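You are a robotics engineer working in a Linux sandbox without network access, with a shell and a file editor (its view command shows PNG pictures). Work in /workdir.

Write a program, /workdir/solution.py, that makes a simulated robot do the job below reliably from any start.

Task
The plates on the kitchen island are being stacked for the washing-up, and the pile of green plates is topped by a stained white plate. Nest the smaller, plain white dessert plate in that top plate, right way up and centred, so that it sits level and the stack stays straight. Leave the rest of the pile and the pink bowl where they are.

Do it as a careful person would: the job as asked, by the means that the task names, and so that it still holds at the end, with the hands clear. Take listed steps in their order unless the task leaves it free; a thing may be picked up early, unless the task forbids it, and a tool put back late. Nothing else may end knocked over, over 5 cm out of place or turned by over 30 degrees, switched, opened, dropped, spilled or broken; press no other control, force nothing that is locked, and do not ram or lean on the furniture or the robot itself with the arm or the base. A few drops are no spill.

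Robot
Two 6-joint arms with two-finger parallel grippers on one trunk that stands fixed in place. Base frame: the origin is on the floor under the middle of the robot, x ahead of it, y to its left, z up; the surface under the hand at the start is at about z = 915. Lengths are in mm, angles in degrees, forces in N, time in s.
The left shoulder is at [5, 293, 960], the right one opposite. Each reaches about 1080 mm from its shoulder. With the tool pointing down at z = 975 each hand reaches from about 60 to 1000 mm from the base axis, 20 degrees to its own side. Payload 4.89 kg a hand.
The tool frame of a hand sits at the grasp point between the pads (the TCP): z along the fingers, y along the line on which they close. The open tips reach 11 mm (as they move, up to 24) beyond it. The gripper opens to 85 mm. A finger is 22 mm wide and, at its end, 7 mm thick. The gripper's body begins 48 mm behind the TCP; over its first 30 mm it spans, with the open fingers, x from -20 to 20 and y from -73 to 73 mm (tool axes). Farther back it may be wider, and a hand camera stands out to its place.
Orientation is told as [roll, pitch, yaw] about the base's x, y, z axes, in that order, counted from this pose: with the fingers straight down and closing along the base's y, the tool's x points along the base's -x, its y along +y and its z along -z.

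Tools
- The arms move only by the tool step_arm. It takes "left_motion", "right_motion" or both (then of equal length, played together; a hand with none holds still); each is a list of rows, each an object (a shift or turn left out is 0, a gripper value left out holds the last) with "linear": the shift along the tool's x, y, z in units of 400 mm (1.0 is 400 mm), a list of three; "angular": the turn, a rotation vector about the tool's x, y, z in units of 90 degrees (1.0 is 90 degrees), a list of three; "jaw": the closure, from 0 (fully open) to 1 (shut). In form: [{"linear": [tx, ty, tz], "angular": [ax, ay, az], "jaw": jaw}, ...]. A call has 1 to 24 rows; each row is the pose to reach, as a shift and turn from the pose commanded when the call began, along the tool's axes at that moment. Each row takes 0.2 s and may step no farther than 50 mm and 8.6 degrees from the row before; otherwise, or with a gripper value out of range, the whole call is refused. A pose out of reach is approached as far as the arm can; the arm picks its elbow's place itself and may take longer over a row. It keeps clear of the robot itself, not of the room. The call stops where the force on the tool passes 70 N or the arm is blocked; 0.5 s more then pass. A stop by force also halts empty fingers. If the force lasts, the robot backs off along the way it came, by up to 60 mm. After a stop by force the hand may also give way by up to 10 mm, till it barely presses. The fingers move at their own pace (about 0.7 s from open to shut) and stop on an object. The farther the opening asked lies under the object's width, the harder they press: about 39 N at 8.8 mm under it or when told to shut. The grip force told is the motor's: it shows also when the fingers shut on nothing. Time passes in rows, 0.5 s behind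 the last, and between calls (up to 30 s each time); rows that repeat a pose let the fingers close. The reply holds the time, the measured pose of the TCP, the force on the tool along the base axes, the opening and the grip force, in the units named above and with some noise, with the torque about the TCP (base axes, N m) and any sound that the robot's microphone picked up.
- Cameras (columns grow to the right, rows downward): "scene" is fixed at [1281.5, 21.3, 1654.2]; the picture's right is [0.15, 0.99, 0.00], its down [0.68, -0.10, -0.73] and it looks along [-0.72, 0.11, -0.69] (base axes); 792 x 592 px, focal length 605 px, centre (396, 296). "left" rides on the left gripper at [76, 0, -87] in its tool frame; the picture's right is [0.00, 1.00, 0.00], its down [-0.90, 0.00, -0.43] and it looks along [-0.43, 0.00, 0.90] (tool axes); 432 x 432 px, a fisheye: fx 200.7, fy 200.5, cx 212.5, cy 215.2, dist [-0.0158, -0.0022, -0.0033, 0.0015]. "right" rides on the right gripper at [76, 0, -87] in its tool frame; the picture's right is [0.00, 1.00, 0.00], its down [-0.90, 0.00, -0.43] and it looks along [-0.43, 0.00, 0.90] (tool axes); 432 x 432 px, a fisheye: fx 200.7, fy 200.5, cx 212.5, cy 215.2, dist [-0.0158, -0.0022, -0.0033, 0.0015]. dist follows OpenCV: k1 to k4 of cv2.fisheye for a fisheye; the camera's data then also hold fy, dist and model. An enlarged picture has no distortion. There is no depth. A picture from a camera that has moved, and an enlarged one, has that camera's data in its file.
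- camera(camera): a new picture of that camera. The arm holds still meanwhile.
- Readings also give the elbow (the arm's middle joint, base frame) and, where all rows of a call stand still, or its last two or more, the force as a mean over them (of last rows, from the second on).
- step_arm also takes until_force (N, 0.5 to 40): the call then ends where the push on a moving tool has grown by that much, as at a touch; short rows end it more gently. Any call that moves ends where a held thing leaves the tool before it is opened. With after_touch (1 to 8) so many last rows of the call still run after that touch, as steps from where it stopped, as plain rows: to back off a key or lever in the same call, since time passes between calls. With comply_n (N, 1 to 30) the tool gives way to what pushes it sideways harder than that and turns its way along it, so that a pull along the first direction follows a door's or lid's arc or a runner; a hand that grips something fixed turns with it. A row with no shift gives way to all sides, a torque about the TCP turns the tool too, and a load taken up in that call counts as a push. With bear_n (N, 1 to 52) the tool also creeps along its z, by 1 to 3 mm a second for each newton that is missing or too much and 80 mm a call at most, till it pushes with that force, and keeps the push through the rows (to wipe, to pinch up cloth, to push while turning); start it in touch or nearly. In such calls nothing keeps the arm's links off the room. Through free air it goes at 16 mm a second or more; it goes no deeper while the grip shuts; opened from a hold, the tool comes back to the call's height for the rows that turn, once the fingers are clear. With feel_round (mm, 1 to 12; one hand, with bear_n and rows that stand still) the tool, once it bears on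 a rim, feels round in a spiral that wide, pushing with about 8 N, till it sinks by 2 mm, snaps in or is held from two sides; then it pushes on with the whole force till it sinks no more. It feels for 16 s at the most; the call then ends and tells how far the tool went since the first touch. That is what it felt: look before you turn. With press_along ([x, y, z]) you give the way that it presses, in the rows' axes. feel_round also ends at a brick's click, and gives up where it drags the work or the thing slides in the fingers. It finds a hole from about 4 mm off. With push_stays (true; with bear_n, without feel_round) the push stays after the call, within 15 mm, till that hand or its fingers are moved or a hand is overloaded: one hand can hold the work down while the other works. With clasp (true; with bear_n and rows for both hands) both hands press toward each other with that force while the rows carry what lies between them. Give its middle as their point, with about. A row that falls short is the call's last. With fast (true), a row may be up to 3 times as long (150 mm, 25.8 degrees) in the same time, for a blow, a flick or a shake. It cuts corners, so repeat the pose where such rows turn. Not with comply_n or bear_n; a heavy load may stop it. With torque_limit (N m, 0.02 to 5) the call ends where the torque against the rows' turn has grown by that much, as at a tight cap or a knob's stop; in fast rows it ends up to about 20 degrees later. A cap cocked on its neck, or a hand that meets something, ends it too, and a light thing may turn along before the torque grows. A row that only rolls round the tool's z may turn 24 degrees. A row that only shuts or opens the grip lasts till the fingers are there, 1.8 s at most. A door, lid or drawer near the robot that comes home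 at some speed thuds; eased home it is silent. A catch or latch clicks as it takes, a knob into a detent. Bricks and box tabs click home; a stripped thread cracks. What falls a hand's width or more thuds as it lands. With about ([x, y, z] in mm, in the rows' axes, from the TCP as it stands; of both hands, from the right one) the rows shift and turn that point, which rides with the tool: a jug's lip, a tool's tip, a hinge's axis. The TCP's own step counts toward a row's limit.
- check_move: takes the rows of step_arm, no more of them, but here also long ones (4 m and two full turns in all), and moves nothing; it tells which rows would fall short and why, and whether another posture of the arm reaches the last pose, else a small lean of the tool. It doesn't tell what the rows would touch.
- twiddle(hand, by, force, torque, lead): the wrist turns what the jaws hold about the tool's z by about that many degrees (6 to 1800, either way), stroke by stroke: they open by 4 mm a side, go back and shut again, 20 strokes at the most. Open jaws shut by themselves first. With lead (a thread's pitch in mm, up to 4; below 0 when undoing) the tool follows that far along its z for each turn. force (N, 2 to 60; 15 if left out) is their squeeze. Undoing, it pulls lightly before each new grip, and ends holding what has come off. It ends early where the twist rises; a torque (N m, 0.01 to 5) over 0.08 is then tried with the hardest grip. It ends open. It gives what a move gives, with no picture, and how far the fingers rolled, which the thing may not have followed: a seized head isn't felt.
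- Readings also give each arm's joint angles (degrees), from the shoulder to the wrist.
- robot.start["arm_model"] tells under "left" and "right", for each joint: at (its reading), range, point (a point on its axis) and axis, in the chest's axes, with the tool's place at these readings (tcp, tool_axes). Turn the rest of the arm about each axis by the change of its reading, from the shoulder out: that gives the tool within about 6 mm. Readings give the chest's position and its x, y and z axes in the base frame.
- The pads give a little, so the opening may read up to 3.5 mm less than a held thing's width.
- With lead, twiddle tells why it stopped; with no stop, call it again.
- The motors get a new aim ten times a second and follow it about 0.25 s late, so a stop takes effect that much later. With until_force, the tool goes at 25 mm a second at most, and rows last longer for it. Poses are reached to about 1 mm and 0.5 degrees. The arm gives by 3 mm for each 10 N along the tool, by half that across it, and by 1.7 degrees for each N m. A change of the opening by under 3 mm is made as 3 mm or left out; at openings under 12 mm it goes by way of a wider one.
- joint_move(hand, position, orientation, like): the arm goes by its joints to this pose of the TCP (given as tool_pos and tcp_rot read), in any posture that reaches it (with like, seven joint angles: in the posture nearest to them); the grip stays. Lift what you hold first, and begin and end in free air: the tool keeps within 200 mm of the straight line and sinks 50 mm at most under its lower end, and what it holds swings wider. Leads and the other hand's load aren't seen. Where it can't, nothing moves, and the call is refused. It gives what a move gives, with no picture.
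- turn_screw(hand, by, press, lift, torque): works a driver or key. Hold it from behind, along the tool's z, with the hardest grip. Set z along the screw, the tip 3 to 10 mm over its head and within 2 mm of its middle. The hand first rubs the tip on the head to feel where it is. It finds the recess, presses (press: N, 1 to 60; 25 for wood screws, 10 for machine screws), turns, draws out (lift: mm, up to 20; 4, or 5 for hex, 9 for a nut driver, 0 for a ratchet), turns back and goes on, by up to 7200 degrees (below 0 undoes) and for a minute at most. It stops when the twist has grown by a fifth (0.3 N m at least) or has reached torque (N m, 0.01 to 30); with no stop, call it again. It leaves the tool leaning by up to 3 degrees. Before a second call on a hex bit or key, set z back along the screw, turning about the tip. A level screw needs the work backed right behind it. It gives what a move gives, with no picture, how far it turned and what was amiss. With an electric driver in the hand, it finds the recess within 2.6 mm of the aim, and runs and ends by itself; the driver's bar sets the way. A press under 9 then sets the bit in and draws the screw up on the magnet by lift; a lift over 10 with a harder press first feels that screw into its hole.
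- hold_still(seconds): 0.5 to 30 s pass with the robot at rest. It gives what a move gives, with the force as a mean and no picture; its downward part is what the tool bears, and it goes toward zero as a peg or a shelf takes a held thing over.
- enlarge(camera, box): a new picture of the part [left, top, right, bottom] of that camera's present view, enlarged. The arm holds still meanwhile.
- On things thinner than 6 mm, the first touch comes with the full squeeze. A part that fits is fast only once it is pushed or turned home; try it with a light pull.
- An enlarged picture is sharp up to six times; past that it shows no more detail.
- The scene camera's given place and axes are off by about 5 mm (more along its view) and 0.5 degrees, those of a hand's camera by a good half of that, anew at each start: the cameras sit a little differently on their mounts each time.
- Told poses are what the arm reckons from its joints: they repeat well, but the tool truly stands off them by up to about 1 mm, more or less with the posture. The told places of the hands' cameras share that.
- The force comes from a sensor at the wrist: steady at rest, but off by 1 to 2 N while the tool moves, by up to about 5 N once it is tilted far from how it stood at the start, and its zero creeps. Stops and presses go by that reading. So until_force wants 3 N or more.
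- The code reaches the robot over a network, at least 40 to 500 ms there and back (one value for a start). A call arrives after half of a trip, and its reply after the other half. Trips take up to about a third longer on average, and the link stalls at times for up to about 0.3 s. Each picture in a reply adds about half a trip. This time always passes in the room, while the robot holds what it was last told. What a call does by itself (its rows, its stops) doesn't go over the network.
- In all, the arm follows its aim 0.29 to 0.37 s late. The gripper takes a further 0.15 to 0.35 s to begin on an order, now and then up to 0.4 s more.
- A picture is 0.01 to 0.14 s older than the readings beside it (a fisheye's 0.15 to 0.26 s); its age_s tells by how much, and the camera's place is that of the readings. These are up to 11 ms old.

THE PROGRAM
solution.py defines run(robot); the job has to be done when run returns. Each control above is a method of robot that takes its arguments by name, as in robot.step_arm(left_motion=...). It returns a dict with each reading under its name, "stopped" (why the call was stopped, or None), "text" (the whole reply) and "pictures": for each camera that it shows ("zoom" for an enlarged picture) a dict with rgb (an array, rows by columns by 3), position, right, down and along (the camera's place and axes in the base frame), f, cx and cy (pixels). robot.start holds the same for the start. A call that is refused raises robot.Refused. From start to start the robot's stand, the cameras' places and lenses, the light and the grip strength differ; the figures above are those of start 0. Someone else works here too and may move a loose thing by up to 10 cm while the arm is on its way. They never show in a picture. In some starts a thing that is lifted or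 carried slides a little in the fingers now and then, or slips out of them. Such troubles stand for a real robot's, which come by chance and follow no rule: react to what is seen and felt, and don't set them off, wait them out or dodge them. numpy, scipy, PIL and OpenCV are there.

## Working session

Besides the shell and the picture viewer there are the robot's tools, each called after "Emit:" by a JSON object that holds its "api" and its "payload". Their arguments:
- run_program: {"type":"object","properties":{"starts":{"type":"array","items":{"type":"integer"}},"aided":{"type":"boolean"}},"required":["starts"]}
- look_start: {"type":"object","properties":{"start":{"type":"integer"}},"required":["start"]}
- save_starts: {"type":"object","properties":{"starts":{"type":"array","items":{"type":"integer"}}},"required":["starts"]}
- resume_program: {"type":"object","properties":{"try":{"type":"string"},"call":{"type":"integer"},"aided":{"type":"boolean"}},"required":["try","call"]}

Start 0 reads:
time: 0.0
left_tool_pos: [359.6, 144.1, 1278.6]
left_tcp_rot: [-0.1, 0.0, 0.0]
left_contact_force: [0.0, 0.0, 0.0]
left_moment: [0.0, 0.0, 0.0]
left_grip_width: 85.1
left_grip_force: 0.0
left_joint angles: [23.3, -10.9, 0.0, 79.5, 68.6, 89.9, 23.4]
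left_elbow: [-16.9, 445.9, 1377.2]
right_tool_pos: [459.1, -118.0, 1197.5]
right_tcp_rot: [0.0, 0.0, 0.0]
right_contact_force: [0.0, 0.0, 0.0]
right_moment: [0.0, 0.0, 0.0]
right_grip_width: 85.1
right_grip_force: 0.0
right_joint angles: [21.6, -0.8, 0.0, 82.8, 82.0, 90.0, 21.6]
right_elbow: [52.1, -416.1, 1385.0]
chest position: [-0.0, 0.1, 959.9]
chest axes: [[1.0, 0.0, 0.0], [0.0, 1.0, 0.0], [0.0, 0.0, 1.0]]
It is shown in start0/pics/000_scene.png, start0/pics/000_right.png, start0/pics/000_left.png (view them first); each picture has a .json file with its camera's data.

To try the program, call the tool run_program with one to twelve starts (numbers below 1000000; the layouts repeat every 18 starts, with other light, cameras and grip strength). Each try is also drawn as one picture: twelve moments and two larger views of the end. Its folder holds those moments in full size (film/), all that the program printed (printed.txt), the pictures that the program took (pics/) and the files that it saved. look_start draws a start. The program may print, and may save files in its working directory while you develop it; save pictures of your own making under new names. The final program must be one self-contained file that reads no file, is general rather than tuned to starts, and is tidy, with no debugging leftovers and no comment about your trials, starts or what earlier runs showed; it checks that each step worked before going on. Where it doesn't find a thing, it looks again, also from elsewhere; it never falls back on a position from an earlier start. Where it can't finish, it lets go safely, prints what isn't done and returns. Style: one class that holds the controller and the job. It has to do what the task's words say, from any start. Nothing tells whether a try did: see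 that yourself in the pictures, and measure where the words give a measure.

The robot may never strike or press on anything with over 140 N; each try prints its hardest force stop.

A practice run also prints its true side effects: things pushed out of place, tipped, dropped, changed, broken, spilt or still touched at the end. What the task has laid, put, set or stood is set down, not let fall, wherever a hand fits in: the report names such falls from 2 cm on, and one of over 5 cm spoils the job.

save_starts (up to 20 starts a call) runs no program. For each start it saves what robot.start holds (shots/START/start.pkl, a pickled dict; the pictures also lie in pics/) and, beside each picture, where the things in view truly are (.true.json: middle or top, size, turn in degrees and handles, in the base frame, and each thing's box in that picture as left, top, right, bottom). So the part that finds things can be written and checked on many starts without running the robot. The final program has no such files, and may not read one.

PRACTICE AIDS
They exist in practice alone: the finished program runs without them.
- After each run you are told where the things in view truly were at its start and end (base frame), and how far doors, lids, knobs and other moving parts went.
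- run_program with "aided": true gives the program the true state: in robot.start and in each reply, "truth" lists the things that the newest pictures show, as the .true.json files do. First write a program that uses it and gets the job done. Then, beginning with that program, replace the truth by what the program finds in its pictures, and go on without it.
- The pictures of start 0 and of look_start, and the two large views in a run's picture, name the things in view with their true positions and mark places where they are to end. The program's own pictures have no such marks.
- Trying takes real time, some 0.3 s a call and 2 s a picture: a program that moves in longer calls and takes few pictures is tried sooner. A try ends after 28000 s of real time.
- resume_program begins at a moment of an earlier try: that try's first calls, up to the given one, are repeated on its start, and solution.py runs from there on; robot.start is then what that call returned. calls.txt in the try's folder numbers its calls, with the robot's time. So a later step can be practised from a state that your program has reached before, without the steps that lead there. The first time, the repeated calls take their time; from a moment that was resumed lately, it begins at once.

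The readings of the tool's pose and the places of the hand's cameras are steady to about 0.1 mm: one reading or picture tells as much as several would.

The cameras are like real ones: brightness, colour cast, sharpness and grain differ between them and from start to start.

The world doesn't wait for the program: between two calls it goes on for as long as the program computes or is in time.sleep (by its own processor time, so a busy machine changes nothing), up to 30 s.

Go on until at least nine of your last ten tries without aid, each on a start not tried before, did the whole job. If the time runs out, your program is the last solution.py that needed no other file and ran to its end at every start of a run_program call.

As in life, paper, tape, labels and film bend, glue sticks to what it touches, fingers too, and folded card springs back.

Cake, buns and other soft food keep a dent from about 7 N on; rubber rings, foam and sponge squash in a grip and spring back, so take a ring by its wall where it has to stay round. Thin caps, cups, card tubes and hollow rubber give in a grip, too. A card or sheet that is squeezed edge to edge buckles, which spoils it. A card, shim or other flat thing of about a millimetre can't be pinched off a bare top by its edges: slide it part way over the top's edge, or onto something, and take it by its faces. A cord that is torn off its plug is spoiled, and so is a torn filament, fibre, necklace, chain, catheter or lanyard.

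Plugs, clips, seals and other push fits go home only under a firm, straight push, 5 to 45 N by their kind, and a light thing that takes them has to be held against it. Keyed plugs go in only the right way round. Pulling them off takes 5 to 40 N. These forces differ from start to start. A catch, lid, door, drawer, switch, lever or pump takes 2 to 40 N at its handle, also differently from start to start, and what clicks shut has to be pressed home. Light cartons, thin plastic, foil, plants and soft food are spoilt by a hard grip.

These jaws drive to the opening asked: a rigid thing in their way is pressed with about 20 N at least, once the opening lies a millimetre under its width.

```bash
cd /workdir; ls -laR . | head -50; cat start0/pics/*.json; nproc; python3 -c "import cv2, numpy, scipy; print(cv2.__version__, numpy.__version__, scipy.__version__)"; pip list 2>/dev/null
```

```text
.:
total 16
drwxr-xr-x  4 agent agent 4096 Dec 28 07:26 .
drwxr-xr-x 22 root  root  4096 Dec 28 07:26 ..
drwxr-xr-x  2 agent agent 4096 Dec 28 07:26 pics
drwxr-xr-x  3 agent agent 4096 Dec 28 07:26 start0

./pics:
total 8
drwxr-xr-x 2 agent agent 4096 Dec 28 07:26 .
drwxr-xr-x 4 agent agent 4096 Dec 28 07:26 ..

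./start0:
total 12
drwxr-xr-x 3 agent agent 4096 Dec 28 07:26 .
drwxr-xr-x 4 agent agent 4096 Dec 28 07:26 ..
drwxr-xr-x 2 agent agent 4096 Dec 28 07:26 pics

./start0/pics:
total 1112
drwxr-xr-x 2 agent agent   4096 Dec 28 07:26 .
drwxr-xr-x 3 agent agent   4096 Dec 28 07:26 ..
-rw-r--r-- 1 agent agent    273 Jan  1  1970 000_left.json
-rw-r--r-- 1 agent agent 257978 Jan  1  1970 000_left.png
-rw-r--r-- 1 agent agent    272 Jan  1  1970 000_right.json
-rw-r--r-- 1 agent agent 257877 Jan  1  1970 000_right.png
-rw-r--r-- 1 agent agent    193 Jan  1  1970 000_scene.json
-rw-r--r-- 1 agent agent 598220 Jan  1  1970 000_scene.png
{"position": [283.1, 144.3, 1365.7], "right": [-0.0009, 1.0, -0.0014], "down": [0.9028, 0.0014, 0.4301], "along": [0.4301, -0.0009, -0.9028], "f": 200.7, "cx": 212.5, "cy": 215.2, "fy": 200.5, "dist": [-0.0158, -0.0022, -0.0033, 0.0015], "model": "fisheye", "age_s": 0.237}{"position": [382.7, -118.5, 1284.6], "right": [-0.0009, 1.0, 0.0008], "down": [0.9028, 0.0004, 0.4301], "along": [0.4301, 0.0011, -0.9028], "f": 200.7, "cx": 212.5, "cy": 215.2, "fy": 200.5, "dist": [-0.0158, -0.0022, -0.0033, 0.0015], "model": "fisheye", "age_s": 0.207}{"position": [1281.5, 21.3, 1654.2], "right": [0.152, 0.9884, 0.0], "down": [0.6801, -0.1046, -0.7257], "along": [-0.7172, 0.1103, -0.688], "f": 604.9, "cx": 396.0, "cy": 296.0, "age_s": 0.101}2
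4.12.0 2.3.5 1.16.1
```

View /workdir/start0/pics/000_scene.png

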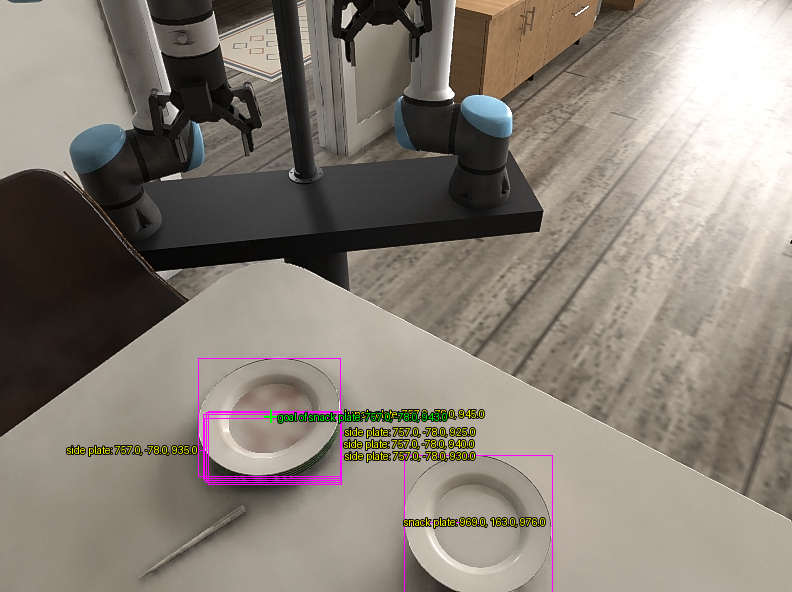

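View /workdir/start0/pics/000_right.png

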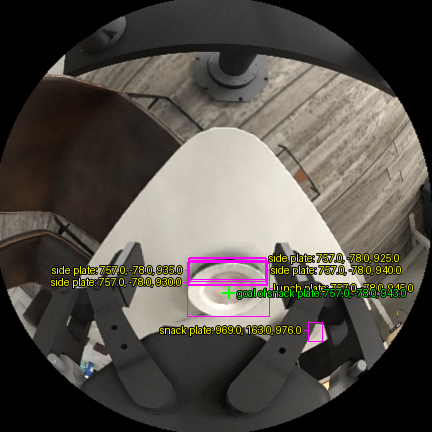

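View /workdir/start0/pics/000_left.png

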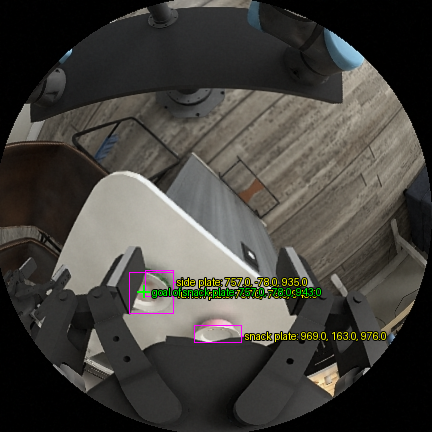

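Emit:
{"api": "save_starts", "payload": {"starts": [0,1,2,3,4,5,6,7,8,9,10,11,12,13,14,15,16,17]}}

```text
shots/0: start.pkl, pics/000_scene.true.json, pics/000_right.true.json, pics/000_left.true.json
shots/1: start.pkl, pics/000_scene.true.json, pics/000_right.true.json, pics/000_left.true.json
shots/2: start.pkl, pics/000_scene.true.json, pics/000_right.true.json, pics/000_left.true.json
shots/3: start.pkl, pics/000_scene.true.json, pics/000_right.true.json, pics/000_left.true.json
shots/4: start.pkl, pics/000_scene.true.json, pics/000_right.true.json, pics/000_left.true.json
shots/5: start.pkl, pics/000_scene.true.json, pics/000_right.true.json, pics/000_left.true.json
shots/6: start.pkl, pics/000_scene.true.json, pics/000_right.true.json, pics/000_left.true.json
shots/7: start.pkl, pics/000_scene.true.json, pics/000_right.true.json, pics/000_left.true.json
shots/8: start.pkl, pics/000_scene.true.json, pics/000_right.true.json, pics/000_left.true.json
shots/9: start.pkl, pics/000_scene.true.json, pics/000_right.true.json, pics/000_left.true.json
shots/10: start.pkl, pics/000_scene.true.json, pics/000_right.true.json, pics/000_left.true.json
shots/11: start.pkl, pics/000_scene.true.json, pics/000_right.true.json, pics/000_left.true.json
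shots/12: start.pkl, pics/000_scene.true.json, pics/000_right.true.json, pics/000_left.true.json
shots/13: start.pkl, pics/000_scene.true.json, pics/000_right.true.json, pics/000_left.true.json
shots/14: start.pkl, pics/000_scene.true.json, pics/000_right.true.json, pics/000_left.true.json
shots/15: start.pkl, pics/000_scene.true.json, pics/000_right.true.json, pics/000_left.true.json
shots/16: start.pkl, pics/000_scene.true.json, pics/000_right.true.json, pics/000_left.true.json
shots/17: start.pkl, pics/000_scene.true.json, pics/000_right.true.json, pics/000_left.true.json
```

```bash
cd /workdir; ls -R shots/0; cat shots/0/pics/*.true.json; python3 -c "
import pickle
s=pickle.load(open('shots/0/start.pkl','rb'))
for k,v in s.items():
    if k=='pictures':
        for c,p in v.items(): print(c,{a:(b.shape if a=='rgb' else b) for a,b in p.items()})
    else: print(k,v)
"
```

```text
shots/0:
pics
start.pkl

shots/0/pics:
000_left.json
000_left.png
000_left.true.json
000_right.json
000_right.png
000_right.true.json
000_scene.json
000_scene.png
000_scene.true.json
{"time_s": 0.0, "things": [{"name": "snack plate", "centre": [969.0, 163.0, 976.0], "size": [170.0, 170.0, 21.0], "yaw": -135.0, "tilt": 0, "foot_top_z": [965.0, 986.0], "box": [194, 325, 241, 342]}, {"name": "lunch plate", "top": [757.0, -78.0, 940.0], "size": [94.0, 94.0], "yaw": -135.0}, {"name": "lunch plate", "centre": [757.0, -78.0, 945.0], "size": [196.0, 196.0, 21.0], "yaw": -135.0, "tilt": 0, "foot_top_z": [935.0, 956.0], "box": [129, 272, 173, 313]}, {"name": "side plate", "centre": [757.0, -78.0, 940.0], "size": [196.0, 196.0, 21.0], "yaw": -135.0, "tilt": 0, "foot_top_z": [930.0, 951.0]}, {"name": "side plate", "centre": [757.0, -78.0, 935.0], "size": [196.0, 196.0, 21.0], "yaw": -135.0, "tilt": 0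, "foot_top_z": [925.0, 946.0], "box": [145, 270, 173, 296]}, {"name": "side plate", "centre": [757.0, -78.0, 930.0], "size": [196.0, 196.0, 21.0], "yaw": -135.0, "tilt": 0, "foot_top_z": [920.0, 941.0]}, {"name": "side plate", "centre": [757.0, -78.0, 925.0], "size": [196.0, 196.0, 21.0], "yaw": -135.0, "tilt": 0, "foot_top_z": [915.0, 936.0]}]}{"time_s": 0.0, "things": [{"name": "snack plate", "centre": [969.0, 163.0, 976.0], "size": [170.0, 170.0, 21.0], "yaw": -135.0, "tilt": 0, "foot_top_z": [965.0, 986.0], "box": [308, 322, 322, 341]}, {"name": "lunch plate", "top": [757.0, -78.0, 940.0], "size": [94.0, 94.0], "yaw": -135.0}, {"name": "lunch plate", "centre": [757.0, -78.0, 945.0], "size": [196.0, 196.0, 21.0], "yaw": -135.0, "tilt": 0, "foot_top_z": [935.0, 956.0], "box": [187, 262, 269, 316]}, {"name": "side plate", "centre": [757.0, -78.0, 940.0], "size": [196.0, 196.0, 21.0], "yaw": -135.0, "tilt": 0, "foot_top_z": [930.0, 951.0], "box": [188, 261, 267, 285]}, {"name": "side plate", "centre": [757.0, -78.0, 935.0], "size": [196.0, 196.0, 21.0], "yaw": -135.0, "tilt": 0, "foot_top_z": [925.0, 946.0], "box": [189, 260, 265, 281]}, {"name": "side plate", "centre": [757.0, -78.0, 930.0], "size": [196.0, 196.0, 21.0], "yaw": -135.0, "tilt": 0, "foot_top_z": [920.0, 941.0], "box": [188, 258, 266, 284]}, {"name": "side plate", "centre": [757.0, -78.0, 925.0], "size": [196.0, 196.0, 21.0], "yaw": -135.0, "tilt": 0, "foot_top_z": [915.0, 936.0], "box": [189, 257, 265, 279]}]}{"time_s": 0.0, "things": [{"name": "snack plate", "centre": [969.0, 163.0, 976.0], "size": [170.0, 170.0, 21.0], "yaw": -135.0, "tilt": 0, "foot_top_z": [965.0, 986.0], "box": [404, 455, 552, 592]}, {"name": "lunch plate", "top": [757.0, -78.0, 940.0], "size": [94.0, 94.0], "yaw": -135.0}, {"name":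 "lunch plate", "centre": [757.0, -78.0, 945.0], "size": [196.0, 196.0, 21.0], "yaw": -135.0, "tilt": 0, "foot_top_z": [935.0, 956.0], "box": [198, 358, 340, 476]}, {"name": "side plate", "centre": [757.0, -78.0, 940.0], "size": [196.0, 196.0, 21.0], "yaw": -135.0, "tilt": 0, "foot_top_z": [930.0, 951.0], "box": [203, 414, 340, 478]}, {"name": "side plate", "centre": [757.0, -78.0, 935.0], "size": [196.0, 196.0, 21.0], "yaw": -135.0, "tilt": 0, "foot_top_z": [925.0, 946.0], "box": [204, 418, 340, 480]}, {"name": "side plate", "centre": [757.0, -78.0, 930.0], "size": [196.0, 196.0, 21.0], "yaw": -135.0, "tilt": 0, "foot_top_z": [920.0, 941.0], "box": [206, 412, 341, 482]}, {"name": "side plate", "centre": [757.0, -78.0, 925.0], "size": [196.0, 196.0, 21.0], "yaw": -135.0, "tilt": 0, "foot_top_z": [915.0, 936.0], "box": [208, 411, 341, 484]}]}stopped None
text time: 0.0
left_tool_pos: [359.6, 144.1, 1278.6]
left_tcp_rot: [-0.1, 0.0, 0.0]
left_contact_force: [0.0, 0.0, 0.0]
left_moment: [0.0, 0.0, 0.0]
left_grip_width: 85.1
left_grip_force: 0.0
left_joint angles: [23.3, -10.9, 0.0, 79.5, 68.6, 89.9, 23.4]
left_elbow: [-16.9, 445.9, 1377.2]
right_tool_pos: [459.1, -118.0, 1197.5]
right_tcp_rot: [0.0, 0.0, 0.0]
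right_contact_force: [0.0, 0.0, 0.0]
right_moment: [0.0, 0.0, 0.0]
right_grip_width: 85.1
right_grip_force: 0.0
right_joint angles: [21.6, -0.8, 0.0, 82.8, 82.0, 90.0, 21.6]
right_elbow: [52.1, -416.1, 1385.0]
chest position: [-0.0, 0.1, 959.9]
chest axes: [[1.0, 0.0, 0.0], [0.0, 1.0, 0.0], [0.0, 0.0, 1.0]]
time 0.0
left_tool_pos [359.6, 144.1, 1278.6]
left_tcp_rot [-0.1, 0.0, 0.0]
left_contact_force [0.0, 0.0, 0.0]
left_moment [0.0, 0.0, 0.0]
left_grip_width 85.1
left_grip_force 0.0
left_joint angles [23.3, -10.9, 0.0, 79.5, 68.6, 89.9, 23.4]
left_elbow [-16.9, 445.9, 1377.2]
right_tool_pos [459.1, -118.0, 1197.5]
right_tcp_rot [0.0, 0.0, 0.0]
right_contact_force [0.0, 0.0, 0.0]
right_moment [0.0, 0.0, 0.0]
right_grip_width 85.1
right_grip_force 0.0
right_joint angles [21.6, -0.8, 0.0, 82.8, 82.0, 90.0, 21.6]
right_elbow [52.1, -416.1, 1385.0]
chest position [-0.0, 0.1, 959.9]
chest axes [[1.0, 0.0, 0.0], [0.0, 1.0, 0.0], [0.0, 0.0, 1.0]]
scene {'position': array([1281.5,   21.3, 1654.2]), 'right': array([0.152 , 0.9884, 0.    ]), 'down': array([ 0.6801, -0.1046, -0.7257]), 'along': array([-0.7172,  0.1103, -0.688 ]), 'f': 604.9, 'cx': 396.0, 'cy': 296.0, 'age_s': 0.101, 'rgb': (592, 792, 3)}
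right {'position': array([ 382.7, -118.5, 1284.6]), 'right': array([-9.e-04,  1.e+00,  8.e-04]), 'down': array([9.028e-01, 4.000e-04, 4.301e-01]), 'along': array([ 0.4301,  0.0011, -0.9028]), 'f': 200.7, 'cx': 212.5, 'cy': 215.2, 'fy': 200.5, 'dist': array([-0.0158, -0.0022, -0.0033,  0.0015]), 'model': 'fisheye', 'age_s': 0.207, 'rgb': (432, 432, 3)}
left {'position': array([ 283.1,  144.3, 1365.7]), 'right': array([-9.0e-04,  1.0e+00, -1.4e-03]), 'down': array([0.9028, 0.0014, 0.4301]), 'along': array([ 4.301e-01, -9.000e-04, -9.028e-01]), 'f': 200.7, 'cx': 212.5, 'cy': 215.2, 'fy': 200.5, 'dist': array([-0.0158, -0.0022, -0.0033,  0.0015]), 'model': 'fisheye', 'age_s': 0.237, 'rgb': (432, 432, 3)}
arm_model {'left': {'at': [23.34, -10.93, 0.0, 79.52, 68.64, 89.9, 23.37], 'range': [[-170.0, 170.0], [-95.0, 112.0], [0.0, 0.0], [2.0, 164.0], [-66.0, 273.0], [-170.0, 170.0], [-175.0, 175.0]], 'point': [[60.0, 420.0, 0.0], [5.3, 293.3, 0.0], [5.3, 293.3, 0.0], [-16.8, 445.5, 417.3], [318.3, 300.9, 560.4], [268.0, 184.3, 560.4], [359.8, 144.5, 460.5]], 'axis': [[0.0, 0.0, -1.0], [0.3962, 0.9182, 0.0], [0.0, 0.0, 0.0], [0.3962, 0.9182, 0.0], [-0.3962, -0.9182, 0.0], [0.9182, -0.3962, 0.001], [-0.0002, 0.0021, 1.0]], 'slides': [False, False, False, False, False, False, False], 'tcp': [359.8, 144.2, 318.5], 'tool_axes': [[-1.0, -0.0005, -0.0002], [-0.0005, 1.0, -0.0021], [0.0002, -0.0021, -1.0]]}, 'right': {'at': [21.58, -0.8, 0.0, 82.8, 82.01, 89.99, 21.57], 'range': [[-170.0, 170.0], [-95.0, 112.0], [0.0, 0.0], [2.0, 164.0], [-66.0, 273.0], [-170.0, 170.0], [-175.0, 175.0]], 'point': [[60.0, -420.0, 0.0], [9.2, -291.7, 0.0], [9.2, -291.7, 0.0], [51.9, -415.7, 425.0], [412.9, -272.9, 479.5], [366.2, -154.8, 479.5], [459.2, -118.0, 379.5]], 'axis': [[0.0, 0.0, 1.0], [-0.3678,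 0.9299, 0.0], [0.0, 0.0, 0.0], [-0.3678, 0.9299, 0.0], [0.3678, -0.9299, 0.0], [-0.9299, -0.3678, 0.0], [0.0, 0.0001, -1.0]], 'slides': [False, False, False, False, False, False, False], 'tcp': [459.2, -118.0, 237.4], 'tool_axes': [[-1.0, -0.0002, 0.0], [-0.0002, 1.0, 0.0001], [0.0, 0.0001, -1.0]]}}
```

```bash
cd /workdir; cat > dump.py <<'E'
import pickle, json, sys, numpy as np
from PIL import Image
ids=[int(a) for a in sys.argv[1:]]
for i in ids:
    s=pickle.load(open(f'shots/{i}/start.pkl','rb'))
    print('==',i,'L',s['left_tool_pos'],s['left_tcp_rot'],'R',s['right_tool_pos'],s['right_tcp_rot'],'cam',s['pictures']['scene']['position'],s['pictures']['scene']['along'],s['pictures']['scene']['f'], s['chest position'])
    seen={}
    for c in ['scene','left','right']:
        for t in json.load(open(f'shots/{i}/pics/000_{c}.true.json'))['things']:
            k=(t['name'],tuple(t.get('centre',t.get('top'))))
            seen.setdefault(k,t)
    ns=0
    for k,t in seen.items():
        if t['name']=='side plate': ns+=1; continue
        print('   ',{a:b for a,b in t.items()})
    print('   side plates',ns)
E
python3 dump.py $(seq 0 17)
python3 - <<'E'
from PIL import Image
for k in range(3):
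    W=Image.new('RGB',(792*2,592*3))
    for j in range(6):
        W.paste(Image.open(f'/workdir/shots/{k*6+j}/pics/000_scene.png'),((j%2)*792,(j//2)*592))
    W.save(f'/workdir/m{k}.png')
E
```

```text
== 0 L [359.6, 144.1, 1278.6] [-0.1, 0.0, 0.0] R [459.1, -118.0, 1197.5] [0.0, 0.0, 0.0] cam [1281.5   21.3 1654.2] [-0.7172  0.1103 -0.688 ] 604.9 [-0.0, 0.1, 959.9]
    {'name': 'snack plate', 'centre': [969.0, 163.0, 976.0], 'size': [170.0, 170.0, 21.0], 'yaw': -135.0, 'tilt': 0, 'foot_top_z': [965.0, 986.0], 'box': [404, 455, 552, 592]}
    {'name': 'lunch plate', 'top': [757.0, -78.0, 940.0], 'size': [94.0, 94.0], 'yaw': -135.0}
    {'name': 'lunch plate', 'centre': [757.0, -78.0, 945.0], 'size': [196.0, 196.0, 21.0], 'yaw': -135.0, 'tilt': 0, 'foot_top_z': [935.0, 956.0], 'box': [198, 358, 340, 476]}
   side plates 4
== 1 L [495.4, 262.2, 1176.7] [0.0, 0.0, 0.0] R [529.0, -183.8, 1185.8] [0.0, 0.0, 0.0] cam [ 985.5  444.4 1727.8] [-0.4182 -0.4014 -0.8148] 583.8 [0.2, 0.1, 960.0]
    {'name': 'snack plate', 'centre': [898.0, 163.0, 976.0], 'size': [170.0, 170.0, 21.0], 'yaw': -135.0, 'tilt': 0, 'foot_top_z': [965.0, 986.0], 'box': [225, 411, 357, 541]}
    {'name': 'lunch plate', 'top': [686.0, -78.0, 940.0], 'size': [94.0, 94.0], 'yaw': -135.0}
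    {'name': 'lunch plate', 'centre': [686.0, -78.0, 945.0], 'size': [196.0, 196.0, 21.0], 'yaw': -135.0, 'tilt': 0, 'foot_top_z': [935.0, 956.0], 'box': [239, 242, 357, 338]}
    {'name': 'pen', 'centre': [841.0, -177.0, 919.0], 'size': [142.0, 9.0, 9.0], 'yaw': -60.0, 'tilt': 0, 'foot_top_z': [915.0, 924.0], 'box': [151, 311, 231, 332]}
   side plates 4
== 2 L [421.4, 218.4, 1249.3] [0.0, -0.1, 0.0] R [440.6, -174.8, 1239.0] [0.0, 0.0, 0.0] cam [ 624.1 -511.7 1661.9] [ 0.0281  0.676  -0.7364] 747.5 [0.1, 0.1, 960.0]
    {'name': 'snack plate', 'centre': [933.0, 127.0, 976.0], 'size': [170.0, 170.0, 21.0], 'yaw': -135.0, 'tilt': 0, 'foot_top_z': [965.0, 986.0], 'box': [542, 234, 680, 333]}
    {'name': 'lunch plate', 'top': [721.0, -113.0, 940.0], 'size': [94.0, 94.0], 'yaw': -135.0}
    {'name': 'lunch plate', 'centre': [721.0, -113.0, 945.0], 'size': [196.0, 196.0, 21.0], 'yaw': -135.0, 'tilt': 0, 'foot_top_z': [935.0, 956.0], 'box': [370, 393, 554, 560]}
   side plates 4
== 3 L [483.8, 284.1, 1181.7] [0.1, -0.1, 0.1] R [463.7, -100.1, 1190.7] [0.0, 0.0, 0.0] cam [1122.5  392.4 1712.1] [-0.53   -0.2952 -0.7949] 592.5 [0.0, -0.0, 960.2]
    {'name': 'snack plate', 'centre': [933.0, 198.0, 976.0], 'size': [170.0, 170.0, 21.0], 'yaw': -135.0, 'tilt': 0, 'foot_top_z': [965.0, 986.0], 'box': [262, 418, 400, 554]}
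    {'name': 'lunch plate', 'top': [721.0, -42.0, 940.0], 'size': [94.0, 94.0], 'yaw': -135.0}
    {'name': 'lunch plate', 'centre': [721.0, -42.0, 945.0], 'size': [196.0, 196.0, 21.0], 'yaw': -135.0, 'tilt': 0, 'foot_top_z': [935.0, 956.0], 'box': [216, 253, 341, 352]}
   side plates 4
== 4 L [438.1, 181.4, 1221.4] [0.0, 0.1, 0.0] R [432.9, -195.5, 1253.3] [-0.1, 0.0, -0.1] cam [ 800.  -614.1 1563.2] [-0.1873  0.7718 -0.6077] 709.8 [-0.0, -0.0, 960.1]
    {'name': 'snack plate', 'centre': [969.0, 163.0, 976.0], 'size': [170.0, 170.0, 21.0], 'yaw': -135.0, 'tilt': 0, 'foot_top_z': [965.0, 986.0], 'box': [603, 284, 741, 368]}
    {'name': 'lunch plate', 'top': [757.0, -78.0, 940.0], 'size': [94.0, 94.0], 'yaw': -135.0}
   side plates 0
== 5 L [501.5, 249.5, 1193.6] [0.0, 0.0, 0.0] R [440.8, -174.8, 1239.4] [0.0, 0.1, -0.1] cam [ 859.4  748.7 1498.3] [-0.2316 -0.819  -0.525 ] 739.1 [0.1, -0.2, 960.0]
    {'name': 'snack plate', 'centre': [898.0, 163.0, 976.0], 'size': [170.0, 170.0, 21.0], 'yaw': -135.0, 'tilt': 0, 'foot_top_z': [965.0, 986.0], 'box': [112, 381, 284, 498]}
    {'name': 'lunch plate', 'top': [686.0, -78.0, 940.0], 'size': [94.0, 94.0], 'yaw': -135.0}
    {'name': 'lunch plate', 'centre': [686.0, -78.0, 945.0], 'size': [196.0, 196.0, 21.0], 'yaw': -135.0, 'tilt': 0, 'foot_top_z': [935.0, 956.0], 'box': [281, 268, 425, 347]}
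   side plates 4
== 6 L [504.6, 244.5, 1179.6] [0.0, -0.1, 0.0] R [533.8, -170.6, 1183.5] [0.0, 0.0, 0.1] cam [1593.3  392.4 1693.2] [-0.7859 -0.2821 -0.5502] 813.3 [0.2, 0.0, 960.1]
    {'name': 'snack plate', 'centre': [933.0, 127.0, 976.0], 'size': [170.0, 170.0, 21.0], 'yaw': -135.0, 'tilt': 0, 'foot_top_z': [965.0, 986.0], 'box': [307, 416, 448, 519]}
    {'name': 'lunch plate', 'top': [721.0, -113.0, 940.0], 'size': [94.0, 94.0], 'yaw': -135.0}
    {'name': 'lunch plate', 'centre': [721.0, -113.0, 945.0], 'size': [196.0, 196.0, 21.0], 'yaw': -135.0, 'tilt': 0, 'foot_top_z': [935.0, 956.0], 'box': [214, 307, 345, 385]}
    {'name': 'pen', 'centre': [877.0, -212.0, 919.0], 'size': [142.0, 9.0, 9.0], 'yaw': -60.0, 'tilt': 0, 'foot_top_z': [915.0, 924.0], 'box': [116, 399, 220, 415]}
   side plates 4
== 7 L [505.0, 243.2, 1184.7] [0.0, 0.0, 0.0] R [462.4, -104.1, 1197.3] [0.0, 0.1, 0.1] cam [ 981.5 -351.7 1671.2] [-0.3764  0.5436 -0.7503] 760.9 [-0.0, 0.2, 959.8]
    {'name': 'snack plate', 'centre': [933.0, 198.0, 976.0], 'size': [170.0, 170.0, 21.0], 'yaw': -135.0, 'tilt': 0, 'foot_top_z': [965.0, 986.0], 'box': [565, 325, 724, 455]}
    {'name': 'lunch plate', 'top': [721.0, -42.0, 940.0], 'size': [94.0, 94.0], 'yaw': -135.0}
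    {'name': 'lunch plate', 'centre': [721.0, -42.0, 945.0], 'size': [196.0, 196.0, 21.0], 'yaw': -135.0, 'tilt': 0, 'foot_top_z': [935.0, 956.0], 'box': [265, 385, 451, 552]}
   side plates 4
== 8 L [502.9, 247.5, 1183.7] [0.0, 0.0, 0.0] R [365.5, -128.6, 1260.9] [0.0, 0.1, 0.1] cam [1262.  -254.6 1607. ] [-0.6643  0.3878 -0.639 ] 764.3 [-0.1, 0.1, 960.1]
    {'name': 'snack plate', 'centre': [969.0, 163.0, 976.0], 'size': [170.0, 170.0, 21.0], 'yaw': -135.0, 'tilt': 0, 'foot_top_z': [965.0, 986.0], 'box': [527, 417, 705, 563]}
    {'name': 'lunch plate', 'top': [757.0, -78.0, 940.0], 'size': [94.0, 94.0], 'yaw': -135.0}
   side plates 0
== 9 L [438.9, 179.1, 1219.0] [0.0, 0.0, 0.0] R [455.1, -131.3, 1232.3] [0.0, -0.1, 0.1] cam [ 874.7 -412.9 1660.7] [-0.2917  0.5933 -0.7503] 767.0 [0.1, -0.0, 959.9]
    {'name': 'snack plate', 'centre': [898.0, 163.0, 976.0], 'size': [170.0, 170.0, 21.0], 'yaw': -135.0, 'tilt': 0, 'foot_top_z': [965.0, 986.0], 'box': [561, 296, 718, 420]}
    {'name': 'lunch plate', 'top': [686.0, -78.0, 940.0], 'size': [94.0, 94.0], 'yaw': -135.0}
    {'name': 'lunch plate', 'centre': [686.0, -78.0, 945.0], 'size': [196.0, 196.0, 21.0], 'yaw': -135.0, 'tilt': 0, 'foot_top_z': [935.0, 956.0], 'box': [273, 387, 464, 560]}
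   side plates 4
== 10 L [503.2, 247.5, 1206.1] [0.1, 0.1, 0.1] R [532.9, -173.1, 1175.8] [0.0, 0.0, 0.0] cam [ 893.1  825.6 1934.9] [-0.1788 -0.6572 -0.7322] 813.3 [-0.1, 0.2, 960.1]
    {'name': 'snack plate', 'centre': [933.0, 127.0, 976.0], 'size': [170.0, 170.0, 21.0], 'yaw': -135.0, 'tilt': 0, 'foot_top_z': [965.0, 986.0], 'box': [181, 372, 302, 473]}
    {'name': 'lunch plate', 'top': [721.0, -113.0, 940.0], 'size': [94.0, 94.0], 'yaw': -135.0}
    {'name': 'lunch plate', 'centre': [721.0, -113.0, 945.0], 'size': [196.0, 196.0, 21.0], 'yaw': -135.0, 'tilt': 0, 'foot_top_z': [935.0, 956.0], 'box': [293, 247, 410, 332]}
    {'name': 'pen', 'centre': [877.0, -212.0, 919.0], 'size': [142.0, 9.0, 9.0], 'yaw': -60.0, 'tilt': 0, 'foot_top_z': [915.0, 924.0], 'box': [228, 257, 281, 301]}
   side plates 4
== 11 L [424.5, 212.4, 1263.3] [0.0, 0.1, 0.0] R [370.0, -116.2, 1266.6] [0.0, 0.0, 0.0] cam [1365.8  202.9 1516.5] [-0.8344 -0.102  -0.5417] 685.0 [0.1, -0.1, 960.0]
    {'name': 'snack plate', 'centre': [933.0, 198.0, 976.0], 'size': [170.0, 170.0, 21.0], 'yaw': -135.0, 'tilt': 0, 'foot_top_z': [965.0, 986.0], 'box': [357, 451, 534, 592]}
    {'name': 'lunch plate', 'top': [721.0, -42.0, 940.0], 'size': [94.0, 94.0], 'yaw': -135.0}
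   side plates 0
== 12 L [517.7, 215.0, 1193.7] [0.0, 0.0, 0.0] R [459.2, -118.2, 1210.8] [0.0, 0.0, 0.0] cam [ 999.8 -257.8 1719.2] [-0.4335  0.4077 -0.8036] 813.3 [0.2, 0.0, 960.0]
    {'name': 'snack plate', 'centre': [898.0, 163.0, 976.0], 'size': [170.0, 170.0, 21.0], 'yaw': -135.0, 'tilt': 0, 'foot_top_z': [965.0, 986.0], 'box': [548, 371, 721, 527]}
    {'name': 'lunch plate', 'top': [686.0, -78.0, 940.0], 'size': [94.0, 94.0], 'yaw': -135.0}
    {'name': 'lunch plate', 'centre': [686.0, -78.0, 945.0], 'size': [196.0, 196.0, 21.0], 'yaw': -135.0, 'tilt': 0, 'foot_top_z': [935.0, 956.0], 'box': [217, 381, 410, 560]}
   side plates 4
== 13 L [495.0, 262.7, 1242.3] [0.0, 0.0, 0.0] R [440.9, -173.9, 1241.9] [0.0, 0.0, 0.0] cam [1134.5  438.5 1641.6] [-0.5732 -0.4055 -0.712 ] 591.2 [0.1, -0.1, 959.9]
    {'name': 'snack plate', 'centre': [933.0, 127.0, 976.0], 'size': [170.0, 170.0, 21.0], 'yaw': -135.0, 'tilt': 0, 'foot_top_z': [965.0, 986.0], 'box': [209, 416, 353, 549]}
    {'name': 'lunch plate', 'top': [721.0, -113.0, 940.0], 'size': [94.0, 94.0], 'yaw': -135.0}
    {'name': 'lunch plate', 'centre': [721.0, -113.0, 945.0], 'size': [196.0, 196.0, 21.0], 'yaw': -135.0, 'tilt': 0, 'foot_top_z': [935.0, 956.0], 'box': [203, 264, 327, 353]}
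   side plates 4
== 14 L [510.8, 231.9, 1178.4] [0.0, -0.1, 0.0] R [523.6, -199.3, 1196.9] [0.0, 0.0, 0.0] cam [ 815.8  791.6 1515.3] [-0.1246 -0.8361 -0.5342] 763.0 [-0.1, 0.0, 960.1]
    {'name': 'snack plate', 'centre': [933.0, 198.0, 976.0], 'size': [170.0, 170.0, 21.0], 'yaw': -135.0, 'tilt': 0, 'foot_top_z': [965.0, 986.0], 'box': [112, 388, 286, 508]}
    {'name': 'lunch plate', 'top': [721.0, -42.0, 940.0], 'size': [94.0, 94.0], 'yaw': -135.0}
    {'name': 'lunch plate', 'centre': [721.0, -42.0, 945.0], 'size': [196.0, 196.0, 21.0], 'yaw': -135.0, 'tilt': 0, 'foot_top_z': [935.0, 956.0], 'box': [306, 280, 455, 364]}
   side plates 4
== 15 L [439.8, 175.0, 1239.1] [0.1, 0.1, -0.1] R [494.9, -262.5, 1238.4] [0.0, 0.0, 0.0] cam [1364.6   87.5 1521.3] [-0.8194 -0.0711 -0.5687] 753.8 [-0.0, -0.0, 960.1]
    {'name': 'snack plate', 'centre': [933.0, 127.0, 976.0], 'size': [170.0, 170.0, 21.0], 'yaw': -135.0, 'tilt': 0, 'foot_top_z': [965.0, 986.0], 'box': [380, 463, 578, 592]}
    {'name': 'lunch plate', 'top': [721.0, -113.0, 940.0], 'size': [94.0, 94.0], 'yaw': -135.0}
    {'name': 'lunch plate', 'centre': [721.0, -113.0, 945.0], 'size': [196.0, 196.0, 21.0], 'yaw': -135.0, 'tilt': 0, 'foot_top_z': [935.0, 956.0], 'box': [177, 334, 351, 449]}
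   side plates 4
== 16 L [541.0, 252.9, 1201.3] [0.0, 0.0, 0.0] R [521.2, -206.5, 1171.6] [0.0, 0.0, 0.0] cam [ 867.8  727.9 1586.7] [-0.1851 -0.7533 -0.6311] 713.5 [0.0, 0.1, 959.9]
    {'name': 'snack plate', 'centre': [933.0, 198.0, 976.0], 'size': [170.0, 170.0, 21.0], 'yaw': -135.0, 'tilt': 0, 'foot_top_z': [965.0, 986.0], 'box': [130, 377, 293, 503]}
    {'name': 'lunch plate', 'top': [721.0, -42.0, 940.0], 'size': [94.0, 94.0], 'yaw': -135.0}
    {'name': 'lunch plate', 'centre': [721.0, -42.0, 945.0], 'size': [196.0, 196.0, 21.0], 'yaw': -135.0, 'tilt': 0, 'foot_top_z': [935.0, 956.0], 'box': [290, 248, 430, 336]}
    {'name': 'pen', 'centre': [877.0, -141.0, 919.0], 'size': [142.0, 9.0, 9.0], 'yaw': -60.0, 'tilt': 0, 'foot_top_z': [915.0, 924.0], 'box': [218, 261, 276, 306]}
    {'name': 'near bar stool', 'centre': [473.0, -375.0, 541.0], 'size': [494.0, 521.0, 1083.0], 'yaw': 135.0, 'tilt': 0, 'foot_top_z': [0.0, 1083.0], 'box': [365, 38, 596, 498]}
   side plates 4
== 17 L [422.3, 215.1, 1251.4] [-0.1, 0.2, -0.2] R [374.4, -100.5, 1280.5] [0.1, 0.0, 0.1] cam [1182.5  556.1 1574.6] [-0.6055 -0.5085 -0.6123] 589.1 [0.1, -0.1, 960.0]
    {'name': 'snack plate', 'centre': [933.0, 198.0, 976.0], 'size': [170.0, 170.0, 21.0], 'yaw': -135.0, 'tilt': 0, 'foot_top_z': [965.0, 986.0], 'box': [233, 416, 377, 538]}
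    {'name': 'lunch plate', 'top': [721.0, -42.0, 940.0], 'size': [94.0, 94.0], 'yaw': -135.0}
   side plates 0
```

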